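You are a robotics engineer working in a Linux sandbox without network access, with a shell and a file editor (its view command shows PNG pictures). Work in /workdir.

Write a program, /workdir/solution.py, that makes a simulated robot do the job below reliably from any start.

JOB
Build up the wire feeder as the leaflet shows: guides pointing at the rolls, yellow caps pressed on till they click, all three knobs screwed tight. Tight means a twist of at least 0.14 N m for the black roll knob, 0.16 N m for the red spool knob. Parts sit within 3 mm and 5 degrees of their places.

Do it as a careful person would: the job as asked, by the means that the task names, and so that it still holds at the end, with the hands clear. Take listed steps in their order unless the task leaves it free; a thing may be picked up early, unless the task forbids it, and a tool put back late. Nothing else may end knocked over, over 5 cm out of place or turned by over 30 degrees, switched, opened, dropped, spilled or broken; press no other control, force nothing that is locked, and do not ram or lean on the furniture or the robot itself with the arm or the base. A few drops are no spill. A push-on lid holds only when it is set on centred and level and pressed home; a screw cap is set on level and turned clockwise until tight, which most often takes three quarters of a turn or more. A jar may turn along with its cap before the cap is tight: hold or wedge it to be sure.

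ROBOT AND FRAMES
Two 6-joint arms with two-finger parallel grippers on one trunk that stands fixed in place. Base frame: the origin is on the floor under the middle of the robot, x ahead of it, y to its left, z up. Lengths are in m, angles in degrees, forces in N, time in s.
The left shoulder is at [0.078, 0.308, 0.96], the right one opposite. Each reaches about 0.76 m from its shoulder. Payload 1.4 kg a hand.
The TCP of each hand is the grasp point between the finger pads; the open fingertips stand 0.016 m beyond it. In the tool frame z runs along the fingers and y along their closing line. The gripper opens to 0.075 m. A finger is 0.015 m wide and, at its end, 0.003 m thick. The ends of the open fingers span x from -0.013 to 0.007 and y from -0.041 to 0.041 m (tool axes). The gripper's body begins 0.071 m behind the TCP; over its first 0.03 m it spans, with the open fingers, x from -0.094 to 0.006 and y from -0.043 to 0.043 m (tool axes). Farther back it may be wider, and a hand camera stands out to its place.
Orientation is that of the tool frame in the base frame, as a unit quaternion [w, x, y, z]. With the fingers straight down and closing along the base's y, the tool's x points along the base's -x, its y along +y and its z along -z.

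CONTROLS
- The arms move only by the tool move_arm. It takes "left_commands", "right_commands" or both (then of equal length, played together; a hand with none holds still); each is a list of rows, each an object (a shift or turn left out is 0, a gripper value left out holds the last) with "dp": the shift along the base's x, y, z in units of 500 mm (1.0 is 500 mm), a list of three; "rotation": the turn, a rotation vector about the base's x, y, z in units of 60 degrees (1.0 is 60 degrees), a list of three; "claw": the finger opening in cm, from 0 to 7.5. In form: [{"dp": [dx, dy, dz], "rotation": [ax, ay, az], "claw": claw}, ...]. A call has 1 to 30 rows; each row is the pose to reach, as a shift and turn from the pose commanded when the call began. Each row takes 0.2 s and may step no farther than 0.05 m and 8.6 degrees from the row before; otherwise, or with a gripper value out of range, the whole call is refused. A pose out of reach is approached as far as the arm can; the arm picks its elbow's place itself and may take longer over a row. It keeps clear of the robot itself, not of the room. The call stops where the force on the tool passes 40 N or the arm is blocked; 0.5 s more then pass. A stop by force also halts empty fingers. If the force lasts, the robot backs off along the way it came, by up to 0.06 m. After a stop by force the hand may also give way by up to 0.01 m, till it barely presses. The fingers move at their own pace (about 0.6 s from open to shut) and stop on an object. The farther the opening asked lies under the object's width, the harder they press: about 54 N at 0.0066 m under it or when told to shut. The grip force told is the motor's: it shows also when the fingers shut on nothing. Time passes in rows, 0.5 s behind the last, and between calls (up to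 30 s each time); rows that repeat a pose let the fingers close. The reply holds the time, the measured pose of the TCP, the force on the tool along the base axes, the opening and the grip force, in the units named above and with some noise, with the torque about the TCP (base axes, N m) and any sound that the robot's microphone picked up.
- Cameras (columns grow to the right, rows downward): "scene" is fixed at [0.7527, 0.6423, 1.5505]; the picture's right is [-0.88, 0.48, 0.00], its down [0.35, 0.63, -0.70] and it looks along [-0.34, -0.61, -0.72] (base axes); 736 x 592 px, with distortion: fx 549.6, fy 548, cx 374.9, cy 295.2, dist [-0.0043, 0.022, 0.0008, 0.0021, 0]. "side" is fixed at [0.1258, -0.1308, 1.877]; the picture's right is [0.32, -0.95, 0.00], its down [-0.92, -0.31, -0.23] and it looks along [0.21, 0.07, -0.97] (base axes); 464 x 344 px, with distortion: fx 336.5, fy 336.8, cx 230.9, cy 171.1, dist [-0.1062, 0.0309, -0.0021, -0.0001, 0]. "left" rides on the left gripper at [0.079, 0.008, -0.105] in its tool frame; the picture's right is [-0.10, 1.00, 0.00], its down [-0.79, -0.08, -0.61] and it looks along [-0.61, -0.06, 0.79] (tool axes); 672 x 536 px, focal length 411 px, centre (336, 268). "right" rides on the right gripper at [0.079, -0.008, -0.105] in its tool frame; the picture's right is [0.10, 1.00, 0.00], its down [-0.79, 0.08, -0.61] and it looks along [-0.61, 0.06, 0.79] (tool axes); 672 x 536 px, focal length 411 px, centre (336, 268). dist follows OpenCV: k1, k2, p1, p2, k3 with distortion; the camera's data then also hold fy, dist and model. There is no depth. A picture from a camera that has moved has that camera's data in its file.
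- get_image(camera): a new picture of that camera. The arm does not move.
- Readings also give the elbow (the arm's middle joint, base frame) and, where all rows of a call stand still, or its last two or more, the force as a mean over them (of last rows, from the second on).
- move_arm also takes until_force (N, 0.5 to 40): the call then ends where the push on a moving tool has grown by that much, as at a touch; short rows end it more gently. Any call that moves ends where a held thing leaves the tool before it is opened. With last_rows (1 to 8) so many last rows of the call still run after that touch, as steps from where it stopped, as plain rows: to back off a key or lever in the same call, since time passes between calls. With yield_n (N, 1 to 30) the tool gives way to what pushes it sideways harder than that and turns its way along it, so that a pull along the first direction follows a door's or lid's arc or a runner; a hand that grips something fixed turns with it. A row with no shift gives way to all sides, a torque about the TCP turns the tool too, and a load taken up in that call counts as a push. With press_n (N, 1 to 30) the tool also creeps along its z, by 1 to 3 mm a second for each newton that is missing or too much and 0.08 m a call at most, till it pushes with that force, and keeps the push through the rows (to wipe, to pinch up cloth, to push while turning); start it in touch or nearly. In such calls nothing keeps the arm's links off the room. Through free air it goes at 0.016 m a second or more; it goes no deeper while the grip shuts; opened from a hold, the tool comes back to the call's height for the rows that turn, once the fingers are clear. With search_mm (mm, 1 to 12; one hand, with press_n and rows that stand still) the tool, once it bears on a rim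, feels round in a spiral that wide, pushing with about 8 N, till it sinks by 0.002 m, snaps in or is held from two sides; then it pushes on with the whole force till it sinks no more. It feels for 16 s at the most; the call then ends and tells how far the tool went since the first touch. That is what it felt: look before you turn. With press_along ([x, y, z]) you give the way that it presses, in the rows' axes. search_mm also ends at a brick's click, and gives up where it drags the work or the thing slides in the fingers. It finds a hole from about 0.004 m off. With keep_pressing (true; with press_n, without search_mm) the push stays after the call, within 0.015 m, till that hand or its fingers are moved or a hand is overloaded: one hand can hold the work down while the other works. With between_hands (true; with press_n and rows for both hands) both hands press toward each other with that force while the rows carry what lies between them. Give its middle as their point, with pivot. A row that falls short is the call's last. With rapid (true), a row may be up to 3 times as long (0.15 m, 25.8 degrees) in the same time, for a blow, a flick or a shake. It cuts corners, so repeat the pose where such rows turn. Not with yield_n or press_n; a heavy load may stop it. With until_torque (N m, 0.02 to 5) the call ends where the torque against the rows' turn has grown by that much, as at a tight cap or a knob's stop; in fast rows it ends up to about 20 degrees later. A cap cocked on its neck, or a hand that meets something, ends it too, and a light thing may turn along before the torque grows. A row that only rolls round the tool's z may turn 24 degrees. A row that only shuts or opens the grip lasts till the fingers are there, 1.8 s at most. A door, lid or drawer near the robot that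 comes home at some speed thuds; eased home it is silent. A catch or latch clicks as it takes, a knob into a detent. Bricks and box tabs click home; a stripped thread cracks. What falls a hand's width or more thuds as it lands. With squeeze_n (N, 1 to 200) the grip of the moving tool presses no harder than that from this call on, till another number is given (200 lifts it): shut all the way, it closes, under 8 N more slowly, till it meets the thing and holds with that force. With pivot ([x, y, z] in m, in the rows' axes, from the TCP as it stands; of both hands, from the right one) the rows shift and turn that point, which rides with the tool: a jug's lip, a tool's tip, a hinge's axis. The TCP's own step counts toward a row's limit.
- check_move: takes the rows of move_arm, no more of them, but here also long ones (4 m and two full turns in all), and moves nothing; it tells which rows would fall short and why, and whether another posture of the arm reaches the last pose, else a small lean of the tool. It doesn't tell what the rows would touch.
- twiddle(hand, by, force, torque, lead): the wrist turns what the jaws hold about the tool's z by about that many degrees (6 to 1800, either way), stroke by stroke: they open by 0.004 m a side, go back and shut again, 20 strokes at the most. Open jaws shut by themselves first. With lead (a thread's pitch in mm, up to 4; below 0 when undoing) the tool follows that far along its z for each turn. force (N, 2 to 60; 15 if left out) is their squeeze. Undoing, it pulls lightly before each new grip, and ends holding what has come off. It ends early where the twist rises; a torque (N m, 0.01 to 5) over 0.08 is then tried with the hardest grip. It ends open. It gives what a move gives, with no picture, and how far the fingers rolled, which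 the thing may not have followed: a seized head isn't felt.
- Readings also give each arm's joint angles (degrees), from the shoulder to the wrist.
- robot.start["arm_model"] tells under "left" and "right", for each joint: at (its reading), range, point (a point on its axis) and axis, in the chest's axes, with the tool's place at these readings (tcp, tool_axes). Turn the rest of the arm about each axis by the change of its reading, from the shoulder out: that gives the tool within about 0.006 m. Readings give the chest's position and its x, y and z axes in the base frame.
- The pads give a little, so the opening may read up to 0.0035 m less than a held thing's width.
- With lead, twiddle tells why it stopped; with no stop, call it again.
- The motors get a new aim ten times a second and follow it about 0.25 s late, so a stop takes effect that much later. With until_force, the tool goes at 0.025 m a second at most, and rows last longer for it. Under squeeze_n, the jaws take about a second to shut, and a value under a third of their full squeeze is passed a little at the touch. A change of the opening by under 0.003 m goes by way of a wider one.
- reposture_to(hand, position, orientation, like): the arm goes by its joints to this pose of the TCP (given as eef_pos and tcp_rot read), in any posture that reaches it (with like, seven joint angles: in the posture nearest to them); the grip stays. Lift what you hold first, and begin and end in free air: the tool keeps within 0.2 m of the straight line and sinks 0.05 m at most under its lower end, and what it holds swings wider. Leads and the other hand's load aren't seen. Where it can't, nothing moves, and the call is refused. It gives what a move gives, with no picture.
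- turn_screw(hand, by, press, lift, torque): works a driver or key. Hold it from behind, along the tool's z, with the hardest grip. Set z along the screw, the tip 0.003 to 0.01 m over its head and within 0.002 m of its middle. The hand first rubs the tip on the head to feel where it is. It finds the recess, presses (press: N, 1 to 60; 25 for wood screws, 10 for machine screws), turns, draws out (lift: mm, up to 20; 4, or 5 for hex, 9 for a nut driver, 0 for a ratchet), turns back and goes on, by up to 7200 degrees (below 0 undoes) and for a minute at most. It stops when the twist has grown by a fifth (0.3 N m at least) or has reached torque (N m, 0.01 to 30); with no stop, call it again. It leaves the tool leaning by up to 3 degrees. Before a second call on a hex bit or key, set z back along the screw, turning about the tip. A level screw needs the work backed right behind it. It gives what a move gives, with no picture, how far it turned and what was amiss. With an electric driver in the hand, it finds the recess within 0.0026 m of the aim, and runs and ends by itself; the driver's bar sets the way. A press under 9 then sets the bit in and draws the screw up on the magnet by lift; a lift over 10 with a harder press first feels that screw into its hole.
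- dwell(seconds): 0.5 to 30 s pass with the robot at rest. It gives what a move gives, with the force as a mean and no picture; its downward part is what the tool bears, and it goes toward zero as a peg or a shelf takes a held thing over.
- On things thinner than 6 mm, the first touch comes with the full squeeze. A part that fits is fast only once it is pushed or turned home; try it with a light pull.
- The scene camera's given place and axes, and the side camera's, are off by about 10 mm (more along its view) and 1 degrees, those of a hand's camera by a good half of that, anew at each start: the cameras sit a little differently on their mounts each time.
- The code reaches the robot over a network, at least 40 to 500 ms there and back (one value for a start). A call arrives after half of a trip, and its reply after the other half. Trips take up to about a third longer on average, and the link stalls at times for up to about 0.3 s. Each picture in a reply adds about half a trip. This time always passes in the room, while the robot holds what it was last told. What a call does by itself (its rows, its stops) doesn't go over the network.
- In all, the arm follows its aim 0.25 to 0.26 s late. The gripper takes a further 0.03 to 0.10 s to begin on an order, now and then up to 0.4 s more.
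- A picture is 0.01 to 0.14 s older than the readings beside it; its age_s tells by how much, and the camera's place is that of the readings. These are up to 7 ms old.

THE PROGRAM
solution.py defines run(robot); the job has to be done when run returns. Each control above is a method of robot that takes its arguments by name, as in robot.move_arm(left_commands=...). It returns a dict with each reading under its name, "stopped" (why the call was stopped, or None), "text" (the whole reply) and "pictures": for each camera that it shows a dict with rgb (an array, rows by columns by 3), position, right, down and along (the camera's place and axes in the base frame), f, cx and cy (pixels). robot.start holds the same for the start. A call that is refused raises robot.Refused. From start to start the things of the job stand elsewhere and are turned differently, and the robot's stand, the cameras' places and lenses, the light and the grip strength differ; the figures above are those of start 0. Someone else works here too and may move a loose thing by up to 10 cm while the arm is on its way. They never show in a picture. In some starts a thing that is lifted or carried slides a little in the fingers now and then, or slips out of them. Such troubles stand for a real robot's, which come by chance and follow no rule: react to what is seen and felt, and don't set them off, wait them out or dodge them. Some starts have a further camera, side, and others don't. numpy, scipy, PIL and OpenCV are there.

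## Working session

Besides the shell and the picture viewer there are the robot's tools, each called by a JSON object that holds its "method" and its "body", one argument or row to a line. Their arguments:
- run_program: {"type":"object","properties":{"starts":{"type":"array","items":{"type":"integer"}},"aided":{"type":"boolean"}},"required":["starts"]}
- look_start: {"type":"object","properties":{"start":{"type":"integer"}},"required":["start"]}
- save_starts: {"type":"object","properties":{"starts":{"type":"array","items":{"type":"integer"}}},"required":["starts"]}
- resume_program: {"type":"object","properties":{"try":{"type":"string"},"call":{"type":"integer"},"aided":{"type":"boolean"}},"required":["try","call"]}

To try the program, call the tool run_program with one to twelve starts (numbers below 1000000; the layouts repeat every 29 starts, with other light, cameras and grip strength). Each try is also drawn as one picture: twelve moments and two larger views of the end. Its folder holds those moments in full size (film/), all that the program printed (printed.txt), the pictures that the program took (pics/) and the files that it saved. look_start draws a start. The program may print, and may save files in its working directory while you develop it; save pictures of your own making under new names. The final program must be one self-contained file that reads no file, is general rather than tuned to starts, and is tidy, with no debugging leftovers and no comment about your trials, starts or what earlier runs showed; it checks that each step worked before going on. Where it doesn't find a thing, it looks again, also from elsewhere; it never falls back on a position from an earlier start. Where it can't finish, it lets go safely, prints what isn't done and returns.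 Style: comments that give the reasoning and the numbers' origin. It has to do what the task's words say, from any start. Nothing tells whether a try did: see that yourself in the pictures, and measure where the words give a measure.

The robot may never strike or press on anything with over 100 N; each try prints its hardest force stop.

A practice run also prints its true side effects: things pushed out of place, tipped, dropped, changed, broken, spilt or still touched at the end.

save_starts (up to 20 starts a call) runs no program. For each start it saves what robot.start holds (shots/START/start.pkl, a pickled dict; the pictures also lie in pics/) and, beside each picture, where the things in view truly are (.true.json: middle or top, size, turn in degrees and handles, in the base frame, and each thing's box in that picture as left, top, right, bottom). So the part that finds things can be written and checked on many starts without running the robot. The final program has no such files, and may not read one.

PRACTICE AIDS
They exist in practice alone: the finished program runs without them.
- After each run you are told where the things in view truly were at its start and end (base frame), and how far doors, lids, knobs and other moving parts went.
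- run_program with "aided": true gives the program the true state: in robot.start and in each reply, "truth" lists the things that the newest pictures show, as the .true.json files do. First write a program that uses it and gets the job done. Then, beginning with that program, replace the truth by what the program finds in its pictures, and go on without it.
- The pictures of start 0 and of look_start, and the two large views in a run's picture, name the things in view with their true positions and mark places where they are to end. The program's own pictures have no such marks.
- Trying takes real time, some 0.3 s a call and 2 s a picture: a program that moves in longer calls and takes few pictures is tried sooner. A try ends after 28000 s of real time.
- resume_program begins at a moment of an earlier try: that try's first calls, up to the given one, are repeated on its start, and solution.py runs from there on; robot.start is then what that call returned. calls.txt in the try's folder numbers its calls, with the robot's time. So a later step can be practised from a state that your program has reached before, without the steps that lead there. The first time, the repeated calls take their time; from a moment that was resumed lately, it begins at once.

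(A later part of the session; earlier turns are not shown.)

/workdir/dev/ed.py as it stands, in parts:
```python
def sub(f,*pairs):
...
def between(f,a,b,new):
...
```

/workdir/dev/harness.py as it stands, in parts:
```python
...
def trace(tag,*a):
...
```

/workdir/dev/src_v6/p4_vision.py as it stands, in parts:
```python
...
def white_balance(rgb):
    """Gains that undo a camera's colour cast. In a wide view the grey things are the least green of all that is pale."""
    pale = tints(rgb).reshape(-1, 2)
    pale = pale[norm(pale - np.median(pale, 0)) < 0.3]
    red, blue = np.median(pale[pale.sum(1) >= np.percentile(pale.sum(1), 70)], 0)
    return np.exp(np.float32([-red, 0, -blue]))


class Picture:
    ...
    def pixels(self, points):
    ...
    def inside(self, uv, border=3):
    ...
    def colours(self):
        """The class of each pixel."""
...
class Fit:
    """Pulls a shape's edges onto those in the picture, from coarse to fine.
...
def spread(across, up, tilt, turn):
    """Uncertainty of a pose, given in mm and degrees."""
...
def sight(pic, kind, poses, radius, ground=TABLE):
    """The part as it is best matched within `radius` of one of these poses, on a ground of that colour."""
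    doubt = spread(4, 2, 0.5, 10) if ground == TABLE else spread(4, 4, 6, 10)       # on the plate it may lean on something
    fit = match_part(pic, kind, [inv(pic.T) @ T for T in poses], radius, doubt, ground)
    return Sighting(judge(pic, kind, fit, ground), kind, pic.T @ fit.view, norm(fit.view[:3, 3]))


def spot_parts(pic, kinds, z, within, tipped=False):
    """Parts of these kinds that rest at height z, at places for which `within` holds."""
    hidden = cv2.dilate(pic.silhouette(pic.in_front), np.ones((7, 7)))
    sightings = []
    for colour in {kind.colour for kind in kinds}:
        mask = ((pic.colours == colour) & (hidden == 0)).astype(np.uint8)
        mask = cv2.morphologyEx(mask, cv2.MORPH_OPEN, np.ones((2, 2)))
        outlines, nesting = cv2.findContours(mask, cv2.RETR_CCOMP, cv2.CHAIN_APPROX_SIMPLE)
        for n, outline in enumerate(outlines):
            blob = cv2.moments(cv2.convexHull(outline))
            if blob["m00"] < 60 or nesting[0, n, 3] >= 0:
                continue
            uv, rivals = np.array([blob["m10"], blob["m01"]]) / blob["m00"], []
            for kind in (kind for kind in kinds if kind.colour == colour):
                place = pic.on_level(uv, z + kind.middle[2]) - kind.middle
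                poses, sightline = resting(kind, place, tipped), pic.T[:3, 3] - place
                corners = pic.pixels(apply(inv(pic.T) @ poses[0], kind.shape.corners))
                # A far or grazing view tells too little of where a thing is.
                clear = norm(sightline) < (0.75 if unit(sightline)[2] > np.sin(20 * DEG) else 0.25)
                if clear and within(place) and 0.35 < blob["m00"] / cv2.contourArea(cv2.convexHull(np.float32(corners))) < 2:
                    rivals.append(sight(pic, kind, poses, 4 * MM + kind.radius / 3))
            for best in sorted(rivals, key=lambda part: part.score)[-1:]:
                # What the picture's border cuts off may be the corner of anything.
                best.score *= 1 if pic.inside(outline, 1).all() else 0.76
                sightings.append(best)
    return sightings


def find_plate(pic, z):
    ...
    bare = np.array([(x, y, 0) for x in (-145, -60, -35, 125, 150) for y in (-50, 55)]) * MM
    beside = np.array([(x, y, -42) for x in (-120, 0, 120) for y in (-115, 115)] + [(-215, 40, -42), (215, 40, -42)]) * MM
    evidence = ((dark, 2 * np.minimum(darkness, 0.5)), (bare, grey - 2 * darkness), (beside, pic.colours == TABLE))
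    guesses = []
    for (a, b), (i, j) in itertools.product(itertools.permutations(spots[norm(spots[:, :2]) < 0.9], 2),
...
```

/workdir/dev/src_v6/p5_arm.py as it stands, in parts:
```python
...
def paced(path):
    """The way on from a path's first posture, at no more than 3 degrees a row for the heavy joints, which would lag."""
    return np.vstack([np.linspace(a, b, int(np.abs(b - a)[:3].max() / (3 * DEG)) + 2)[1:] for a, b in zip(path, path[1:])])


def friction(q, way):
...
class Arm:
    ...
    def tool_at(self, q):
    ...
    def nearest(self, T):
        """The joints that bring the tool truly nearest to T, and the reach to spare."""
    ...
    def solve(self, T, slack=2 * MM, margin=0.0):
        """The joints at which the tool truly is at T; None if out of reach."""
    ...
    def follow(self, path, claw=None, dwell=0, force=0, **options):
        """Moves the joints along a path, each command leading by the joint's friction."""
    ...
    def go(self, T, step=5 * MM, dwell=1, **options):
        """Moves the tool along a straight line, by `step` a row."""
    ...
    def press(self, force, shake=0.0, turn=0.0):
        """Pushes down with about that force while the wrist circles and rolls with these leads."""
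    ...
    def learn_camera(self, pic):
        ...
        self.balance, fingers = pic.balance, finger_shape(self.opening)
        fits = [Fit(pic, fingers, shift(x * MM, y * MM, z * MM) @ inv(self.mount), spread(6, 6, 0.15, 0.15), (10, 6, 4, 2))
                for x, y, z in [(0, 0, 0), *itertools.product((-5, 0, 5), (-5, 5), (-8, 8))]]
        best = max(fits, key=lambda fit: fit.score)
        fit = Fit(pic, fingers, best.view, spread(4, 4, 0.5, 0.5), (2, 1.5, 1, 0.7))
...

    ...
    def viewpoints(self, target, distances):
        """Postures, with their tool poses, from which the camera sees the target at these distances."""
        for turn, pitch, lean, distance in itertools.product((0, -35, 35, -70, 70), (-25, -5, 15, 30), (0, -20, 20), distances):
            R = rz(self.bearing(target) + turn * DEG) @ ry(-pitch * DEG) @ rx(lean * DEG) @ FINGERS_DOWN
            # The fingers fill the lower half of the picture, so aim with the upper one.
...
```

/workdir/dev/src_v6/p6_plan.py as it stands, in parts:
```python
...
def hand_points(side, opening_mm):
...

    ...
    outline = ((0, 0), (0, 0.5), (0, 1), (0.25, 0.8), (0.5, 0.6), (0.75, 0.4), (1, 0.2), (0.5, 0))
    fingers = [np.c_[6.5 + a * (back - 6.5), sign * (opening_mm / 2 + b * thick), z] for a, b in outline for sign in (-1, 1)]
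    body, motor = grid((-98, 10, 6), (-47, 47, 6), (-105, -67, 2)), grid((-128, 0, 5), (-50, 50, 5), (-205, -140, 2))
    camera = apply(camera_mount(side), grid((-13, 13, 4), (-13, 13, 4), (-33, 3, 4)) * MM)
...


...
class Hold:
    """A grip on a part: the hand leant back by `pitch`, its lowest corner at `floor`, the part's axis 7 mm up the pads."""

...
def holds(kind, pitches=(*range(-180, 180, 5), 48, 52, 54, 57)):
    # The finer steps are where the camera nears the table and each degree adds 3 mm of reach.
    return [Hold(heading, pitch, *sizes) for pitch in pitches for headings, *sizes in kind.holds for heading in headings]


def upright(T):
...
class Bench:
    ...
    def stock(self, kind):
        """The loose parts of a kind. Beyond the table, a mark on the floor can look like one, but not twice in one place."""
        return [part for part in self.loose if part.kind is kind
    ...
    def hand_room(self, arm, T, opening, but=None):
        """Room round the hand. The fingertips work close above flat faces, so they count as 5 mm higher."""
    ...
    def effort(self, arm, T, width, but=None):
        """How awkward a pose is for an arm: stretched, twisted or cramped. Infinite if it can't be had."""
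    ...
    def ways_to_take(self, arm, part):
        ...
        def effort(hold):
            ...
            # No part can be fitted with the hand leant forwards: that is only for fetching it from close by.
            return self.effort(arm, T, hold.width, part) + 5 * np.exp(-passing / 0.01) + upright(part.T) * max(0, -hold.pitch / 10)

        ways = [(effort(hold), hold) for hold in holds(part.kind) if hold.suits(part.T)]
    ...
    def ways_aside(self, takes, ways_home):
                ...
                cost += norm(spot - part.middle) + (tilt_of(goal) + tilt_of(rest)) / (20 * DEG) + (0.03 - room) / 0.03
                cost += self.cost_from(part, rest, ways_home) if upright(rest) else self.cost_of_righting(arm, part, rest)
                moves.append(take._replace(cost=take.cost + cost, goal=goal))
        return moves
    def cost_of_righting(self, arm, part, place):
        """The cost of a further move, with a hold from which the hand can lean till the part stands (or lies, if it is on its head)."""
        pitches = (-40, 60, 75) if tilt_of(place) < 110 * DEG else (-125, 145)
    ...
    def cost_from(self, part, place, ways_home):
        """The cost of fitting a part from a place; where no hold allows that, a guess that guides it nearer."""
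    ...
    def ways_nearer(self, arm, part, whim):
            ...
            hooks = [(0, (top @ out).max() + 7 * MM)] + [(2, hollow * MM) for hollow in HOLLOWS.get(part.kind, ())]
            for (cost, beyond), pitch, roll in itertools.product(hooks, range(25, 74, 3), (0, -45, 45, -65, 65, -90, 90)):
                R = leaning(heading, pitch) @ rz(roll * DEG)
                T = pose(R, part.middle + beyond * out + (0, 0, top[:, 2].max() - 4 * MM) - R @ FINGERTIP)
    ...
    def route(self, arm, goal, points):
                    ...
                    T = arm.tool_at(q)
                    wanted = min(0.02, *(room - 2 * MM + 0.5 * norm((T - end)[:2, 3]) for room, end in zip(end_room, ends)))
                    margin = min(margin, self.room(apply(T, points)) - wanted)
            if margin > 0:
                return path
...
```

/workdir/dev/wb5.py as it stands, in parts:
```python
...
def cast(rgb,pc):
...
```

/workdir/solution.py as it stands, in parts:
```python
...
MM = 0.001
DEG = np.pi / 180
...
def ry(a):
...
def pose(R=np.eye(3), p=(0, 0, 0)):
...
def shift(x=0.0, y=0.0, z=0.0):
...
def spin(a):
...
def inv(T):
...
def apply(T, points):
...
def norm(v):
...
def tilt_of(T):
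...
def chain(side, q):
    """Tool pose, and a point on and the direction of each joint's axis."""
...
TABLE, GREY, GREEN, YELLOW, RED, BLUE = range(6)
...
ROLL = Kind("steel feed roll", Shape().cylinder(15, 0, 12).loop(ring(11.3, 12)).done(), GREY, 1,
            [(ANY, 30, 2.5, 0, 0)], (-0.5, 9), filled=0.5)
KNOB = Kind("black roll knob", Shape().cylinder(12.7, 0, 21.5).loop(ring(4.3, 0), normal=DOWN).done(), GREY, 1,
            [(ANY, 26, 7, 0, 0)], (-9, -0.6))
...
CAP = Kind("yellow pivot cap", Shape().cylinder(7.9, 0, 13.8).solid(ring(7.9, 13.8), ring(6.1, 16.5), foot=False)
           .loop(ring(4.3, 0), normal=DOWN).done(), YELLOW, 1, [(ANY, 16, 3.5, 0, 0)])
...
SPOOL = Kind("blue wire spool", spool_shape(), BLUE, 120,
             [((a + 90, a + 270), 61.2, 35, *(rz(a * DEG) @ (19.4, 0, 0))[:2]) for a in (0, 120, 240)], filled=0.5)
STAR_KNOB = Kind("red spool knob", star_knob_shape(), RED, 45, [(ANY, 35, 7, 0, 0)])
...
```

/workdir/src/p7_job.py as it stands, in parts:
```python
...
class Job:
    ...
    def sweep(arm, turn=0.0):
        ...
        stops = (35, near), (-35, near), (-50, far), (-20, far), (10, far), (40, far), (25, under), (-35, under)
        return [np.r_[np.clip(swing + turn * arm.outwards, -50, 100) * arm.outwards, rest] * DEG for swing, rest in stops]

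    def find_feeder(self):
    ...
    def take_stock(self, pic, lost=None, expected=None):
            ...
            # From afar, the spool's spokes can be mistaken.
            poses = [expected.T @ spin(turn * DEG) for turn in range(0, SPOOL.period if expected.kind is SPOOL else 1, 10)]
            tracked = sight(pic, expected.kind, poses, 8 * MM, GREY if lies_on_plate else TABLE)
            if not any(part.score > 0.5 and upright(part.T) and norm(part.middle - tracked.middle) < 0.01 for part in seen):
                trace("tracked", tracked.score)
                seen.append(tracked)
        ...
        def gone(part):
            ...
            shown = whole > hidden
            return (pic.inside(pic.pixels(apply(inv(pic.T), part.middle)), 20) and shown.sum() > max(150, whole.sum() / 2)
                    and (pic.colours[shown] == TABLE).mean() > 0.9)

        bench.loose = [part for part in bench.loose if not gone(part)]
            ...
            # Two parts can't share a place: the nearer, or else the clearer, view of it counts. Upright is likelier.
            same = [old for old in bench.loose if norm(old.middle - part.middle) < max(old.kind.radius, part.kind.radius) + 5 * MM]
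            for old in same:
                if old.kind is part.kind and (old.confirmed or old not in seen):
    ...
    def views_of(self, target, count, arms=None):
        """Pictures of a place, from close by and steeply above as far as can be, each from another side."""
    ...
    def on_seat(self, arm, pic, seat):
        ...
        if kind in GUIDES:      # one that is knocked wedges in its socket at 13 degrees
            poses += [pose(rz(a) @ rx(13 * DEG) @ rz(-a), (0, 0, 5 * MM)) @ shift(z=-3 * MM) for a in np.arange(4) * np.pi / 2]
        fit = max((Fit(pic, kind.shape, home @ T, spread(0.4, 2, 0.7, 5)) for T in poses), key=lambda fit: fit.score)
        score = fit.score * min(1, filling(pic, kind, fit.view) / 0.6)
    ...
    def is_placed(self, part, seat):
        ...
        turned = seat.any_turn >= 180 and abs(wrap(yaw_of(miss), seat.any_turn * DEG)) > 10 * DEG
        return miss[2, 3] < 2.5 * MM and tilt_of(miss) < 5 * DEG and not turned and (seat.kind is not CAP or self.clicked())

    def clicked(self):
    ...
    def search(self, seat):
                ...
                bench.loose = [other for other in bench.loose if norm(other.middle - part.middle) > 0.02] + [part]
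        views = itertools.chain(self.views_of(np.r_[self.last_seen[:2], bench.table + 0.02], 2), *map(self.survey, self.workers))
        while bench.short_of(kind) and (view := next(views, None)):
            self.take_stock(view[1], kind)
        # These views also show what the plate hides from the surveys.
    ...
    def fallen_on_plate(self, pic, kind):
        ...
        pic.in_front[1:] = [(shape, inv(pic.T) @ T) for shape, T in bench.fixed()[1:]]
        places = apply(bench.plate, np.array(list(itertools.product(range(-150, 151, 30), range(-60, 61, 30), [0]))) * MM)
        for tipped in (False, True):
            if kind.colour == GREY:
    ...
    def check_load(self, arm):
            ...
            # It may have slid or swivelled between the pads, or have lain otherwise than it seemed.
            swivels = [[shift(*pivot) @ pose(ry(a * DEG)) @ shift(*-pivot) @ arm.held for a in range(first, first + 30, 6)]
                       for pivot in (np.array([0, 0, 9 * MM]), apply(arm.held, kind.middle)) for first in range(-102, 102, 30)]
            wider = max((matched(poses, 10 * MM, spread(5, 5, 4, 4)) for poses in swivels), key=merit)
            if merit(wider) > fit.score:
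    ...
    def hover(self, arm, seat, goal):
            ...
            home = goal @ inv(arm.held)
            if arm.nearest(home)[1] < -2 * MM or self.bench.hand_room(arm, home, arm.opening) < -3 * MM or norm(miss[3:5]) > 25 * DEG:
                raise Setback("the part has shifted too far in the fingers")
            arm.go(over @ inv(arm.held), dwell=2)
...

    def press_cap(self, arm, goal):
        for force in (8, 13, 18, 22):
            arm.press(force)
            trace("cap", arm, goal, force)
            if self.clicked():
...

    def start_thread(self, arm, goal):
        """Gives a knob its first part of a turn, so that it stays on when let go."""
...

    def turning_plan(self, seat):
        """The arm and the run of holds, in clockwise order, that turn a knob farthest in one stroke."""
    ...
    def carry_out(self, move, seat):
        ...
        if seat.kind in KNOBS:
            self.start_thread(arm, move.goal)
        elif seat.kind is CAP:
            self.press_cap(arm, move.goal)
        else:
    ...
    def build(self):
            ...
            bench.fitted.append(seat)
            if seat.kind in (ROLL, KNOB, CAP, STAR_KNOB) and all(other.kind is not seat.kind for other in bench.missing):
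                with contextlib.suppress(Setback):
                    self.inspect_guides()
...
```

```bash
cd /workdir/dev; python - <<'E'
from ed import *
sub('p4_vision.py',
'''    """Gains that undo a camera's colour cast. In a wide view the grey things are the least green of all that is pale."""''',
'''    """Gains that undo a camera's colour cast. In a wide view, grey things are the least green of all that is pale."""''',
'''    doubt = spread(4, 2, 0.5, 10) if ground == TABLE else spread(4, 4, 6, 10)       # on the plate it may lean on something
''','''    # On the plate it may lean on something.
    doubt = spread(4, 2, 0.5, 10) if ground == TABLE else spread(4, 4, 6, 10)
''',
'''                # A far or grazing view tells too little of where a thing is.
''','''                area = cv2.contourArea(cv2.convexHull(np.float32(corners)))
                # A far or grazing view tells too little of where a thing is.
''',
'''0.35 < blob["m00"] / cv2.contourArea(cv2.convexHull(np.float32(corners))) < 2:''','''0.35 * area < blob["m00"] < 2 * area:''',
'''    beside = np.array([(x, y, -42) for x in (-120, 0, 120) for y in (-115, 115)] + [(-215, 40, -42), (215, 40, -42)]) * MM
''','''    beside = np.array([(x, y, -42) for x in (-120, 0, 120) for y in (-115, 115)]
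                      + [(x, 40, -42) for x in (-215, 215)]) * MM
''')
sub('p5_arm.py',
'''    return np.vstack([np.linspace(a, b, int(np.abs(b - a)[:3].max() / (3 * DEG)) + 2)[1:] for a, b in zip(path, path[1:])])
''','''    return np.vstack([np.linspace(a, b, int(np.abs(b - a)[:3].max() / (3 * DEG)) + 2)[1:]
                      for a, b in zip(path, path[1:])])
''',
'''        fits = [Fit(pic, fingers, shift(x * MM, y * MM, z * MM) @ inv(self.mount), spread(6, 6, 0.15, 0.15), (10, 6, 4, 2))
                for x, y, z in [(0, 0, 0), *itertools.product((-5, 0, 5), (-5, 5), (-8, 8))]]
''','''        offsets = np.array([(0, 0, 0), *itertools.product((-5, 0, 5), (-5, 5), (-8, 8))]) * MM
        fits = [Fit(pic, fingers, shift(*offset) @ inv(self.mount), spread(6, 6, 0.15, 0.15), (10, 6, 4, 2))
                for offset in offsets]
''',
'''        for turn, pitch, lean, distance in itertools.product((0, -35, 35, -70, 70), (-25, -5, 15, 30), (0, -20, 20), distances):
''','''        turns, pitches, leans = (0, -35, 35, -70, 70), (-25, -5, 15, 30), (0, -20, 20)
        for turn, pitch, lean, distance in itertools.product(turns, pitches, leans, distances):
''')
sub('p6_plan.py',
'''sign * (opening_mm / 2 + b * thick), z] for a, b in outline for sign in (-1, 1)]''','''sign * (opening_mm / 2 + b * thick), z]
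               for a, b in outline for sign in (-1, 1)]''',
'''    """A grip on a part: the hand leant back by `pitch`, its lowest corner at `floor`, the part's axis 7 mm up the pads."""''',
'''    """A grip on a part, given in degrees and mm.

    The hand leans back by `pitch`, its lowest corner is at `floor`, and the part's axis is 7 mm up the pads.
    """''',
'''    return [Hold(heading, pitch, *sizes) for pitch in pitches for headings, *sizes in kind.holds for heading in headings]''',
'''    return [Hold(heading, pitch, *sizes) for pitch in pitches
            for headings, *sizes in kind.holds for heading in headings]''',
'''        """The loose parts of a kind. Beyond the table, a mark on the floor can look like one, but not twice in one place."""''',
'''        """The loose parts of a kind. A mark on the floor can look like one, but not twice in the same place."""''',
'''            return self.effort(arm, T, hold.width, part) + 5 * np.exp(-passing / 0.01) + upright(part.T) * max(0, -hold.pitch / 10)
''','''            forwards = upright(part.T) * max(0, -hold.pitch / 10)
            return self.effort(arm, T, hold.width, part) + 5 * np.exp(-passing / 0.01) + forwards
''',
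'''                cost += self.cost_from(part, rest, ways_home) if upright(rest) else self.cost_of_righting(arm, part, rest)
''','''                cost += (self.cost_from(part, rest, ways_home) if upright(rest)
                         else self.cost_of_righting(arm, part, rest))
''',
'''        """The cost of a further move, with a hold from which the hand can lean till the part stands (or lies, if it is on its head)."""''',
'''        """The cost of a further move that stands a lying part up, or lays down one that is on its head."""''',
'''            for (cost, beyond), pitch, roll in itertools.product(hooks, range(25, 74, 3), (0, -45, 45, -65, 65, -90, 90)):
''','''            pitches, rolls = range(25, 74, 3), (0, -45, 45, -65, 65, -90, 90)
            for (cost, beyond), pitch, roll in itertools.product(hooks, pitches, rolls):
''',
'''                    wanted = min(0.02, *(room - 2 * MM + 0.5 * norm((T - end)[:2, 3]) for room, end in zip(end_room, ends)))
''','''                    wanted = min(0.02, *(room - 2 * MM + 0.5 * norm((T - end)[:2, 3])
                                         for room, end in zip(end_room, ends)))
''')
sub('p7_job.py',
'''        return [np.r_[np.clip(swing + turn * arm.outwards, -50, 100) * arm.outwards, rest] * DEG for swing, rest in stops]''',
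'''        return [np.r_[np.clip(swing + turn * arm.outwards, -50, 100) * arm.outwards, rest] * DEG
                for swing, rest in stops]''',
'''            poses = [expected.T @ spin(turn * DEG) for turn in range(0, SPOOL.period if expected.kind is SPOOL else 1, 10)]
''','''            turns = range(0, SPOOL.period if expected.kind is SPOOL else 1, 10)
            poses = [expected.T @ spin(turn * DEG) for turn in turns]
''',
'''norm(part.middle - tracked.middle) < 0.01 for part in seen):''','''norm(part.middle - tracked.middle) < 0.01
                       for part in seen):''',
'''            return (pic.inside(pic.pixels(apply(inv(pic.T), part.middle)), 20) and shown.sum() > max(150, whole.sum() / 2)
                    and (pic.colours[shown] == TABLE).mean() > 0.9)
''','''            return (pic.inside(pic.pixels(apply(inv(pic.T), part.middle)), 20)
                    and shown.sum() > max(150, whole.sum() / 2) and (pic.colours[shown] == TABLE).mean() > 0.9)
''',
'''            same = [old for old in bench.loose if norm(old.middle''','''            same = [old for old in bench.loose
                    if norm(old.middle''',
'''(0, 0, 5 * MM)) @ shift(z=-3 * MM) for a in np.arange(4) * np.pi / 2]''','''(0, 0, 5 * MM)) @ shift(z=-3 * MM)
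                      for a in np.arange(4) * np.pi / 2]''',
'''        return miss[2, 3] < 2.5 * MM and tilt_of(miss) < 5 * DEG and not turned and (seat.kind is not CAP or self.clicked())
''','''        fast = seat.kind is not CAP or self.clicked()
        return miss[2, 3] < 2.5 * MM and tilt_of(miss) < 5 * DEG and not turned and fast
''',
'''        views = itertools.chain(self.views_of(np.r_[self.last_seen[:2], bench.table + 0.02], 2), *map(self.survey, self.workers))
''','''        views = itertools.chain(self.views_of(np.r_[self.last_seen[:2], bench.table + 0.02], 2),
                                *map(self.survey, self.workers))
''',
'''        places = apply(bench.plate, np.array(list(itertools.product(range(-150, 151, 30), range(-60, 61, 30), [0]))) * MM)
''','''        places = apply(bench.plate, [(x * MM, y * MM, 0) for x in range(-150, 151, 30) for y in range(-60, 61, 30)])
''',
'''            swivels = [[shift(*pivot) @ pose(ry(a * DEG)) @ shift(*-pivot) @ arm.held for a in range(first, first + 30, 6)]
                       for pivot in (np.array([0, 0, 9 * MM]), apply(arm.held, kind.middle)) for first in range(-102, 102, 30)]
''','''            pivots = np.array([0, 0, 9 * MM]), apply(arm.held, kind.middle)
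            swivels = [[pose(ry(a * DEG), pivot) @ shift(*-pivot) @ arm.held for a in range(first, first + 30, 6)]
                       for pivot in pivots for first in range(-102, 102, 30)]
''',
'''            if arm.nearest(home)[1] < -2 * MM or self.bench.hand_room(arm, home, arm.opening) < -3 * MM or norm(miss[3:5]) > 25 * DEG:
''','''            if (arm.nearest(home)[1] < -2 * MM or self.bench.hand_room(arm, home, arm.opening) < -3 * MM
                    or norm(miss[3:5]) > 25 * DEG):
''',
'''    def press_cap(self, arm, goal):
''','''    def press_cap(self, arm):
        """Presses ever harder till the click is heard, and stays well under the 40 N at which a move is stopped."""
''',
'''trace("cap", arm, goal, force)''','''trace("cap", force)''',
'''self.press_cap(arm, move.goal)''','''self.press_cap(arm)''',
'''self.start_thread(arm, move.goal)''','''self.start_thread(arm)''',
'''            if seat.kind in (ROLL, KNOB, CAP, STAR_KNOB) and all(other.kind is not seat.kind for other in bench.missing):
''','''            last_of_its_kind = all(other.kind is not seat.kind for other in bench.missing)
            if last_of_its_kind and seat.kind in (ROLL, KNOB, CAP, STAR_KNOB):      # fitted close beside the guides
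''')
between('p7_job.py','    def start_thread(','    def turning_plan','''    def start_thread(self, arm):
        """Gives a knob its first part of a turn, so that it stays on when let go."""
        def clear(q):
            return q is not None and self.bench.hand_room(arm, arm.tool_at(q), arm.opening + 0.01) > 0

        arm.press(5)
        axis, T = shift(*arm.part[:3, 3]), arm.tool
        path = (arm.solve(axis @ spin(-a * DEG) @ inv(axis) @ T) for a in range(5, 61, 5))
        arm.follow([arm.joints, *itertools.takewhile(clear, path)], force=2)

''')
E
python build.py final; awk 'length>120' ../solution.py | head; python -c "
import sys;sys.path.insert(0,'/workdir');import solution"; rm -rf /workdir/__pycache__; wc ../solution.py; timeout 300 python plantest.py 0 2 10 2>&1 | tail -8 | cut -c1-250; ls /workdir/runs | sed 's/.*start//' | sort -nu | tr '\n' ' '; md5sum ../solution.py; cp -r ../src src_v7
```

```text
  2142  14498 109794 ../solution.py
2 l0(3.6) l30 r0 r20 l20 r20 r30 l30 l25[l30:126] r20[r35:140] l30 l45>r30 l30 r30 l60>l20 r50>l25[l30:126] 63s
10 r52>l0 l5 l10 l35 l5 l10 l0 l50>l5 l50>l5[l10:196] l-30>l5[l10:196] l0 l25 l5 l20 l5 l54>l0[l10:196] 68s
0 1 2 3 4 5 6 7 8 9 10 11 12 13 14 15 16 17 18 19 20 21 22 23 24 25 26 27 28 29 30 32 34 35 36 37 38 39 40 41 42 43 44 53 58 63 68 82 87 97 116 1001 1002 1003 1012 1013 2003 2005 2021 2023 2024 2029 98956228b0f7cfbab13160170c010da2  ../solution.py
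```

```bash
python - <<'E'
import random
random.seed()
L=list(range(29));random.shuffle(L)
S=[29*random.randrange(200,34000)+l for l in L]
print(S[:12],L[:12]);print(S[12:24],L[12:24]);print(S[24:],L[24:])
E
```

```text
[446074, 735168, 431514, 538689, 823861, 625506, 258619, 648563, 162809, 190282, 8159, 119257] [25, 18, 23, 14, 0, 5, 26, 7, 3, 13, 10, 9]
[718863, 200202, 91834, 957517, 228861, 324743, 66786, 814347, 160643, 813266, 965775, 451058] [11, 15, 20, 24, 22, 1, 28, 27, 12, 19, 17, 21]
[170439, 379353, 838754, 369352, 46257] [6, 4, 16, 8, 2]
```

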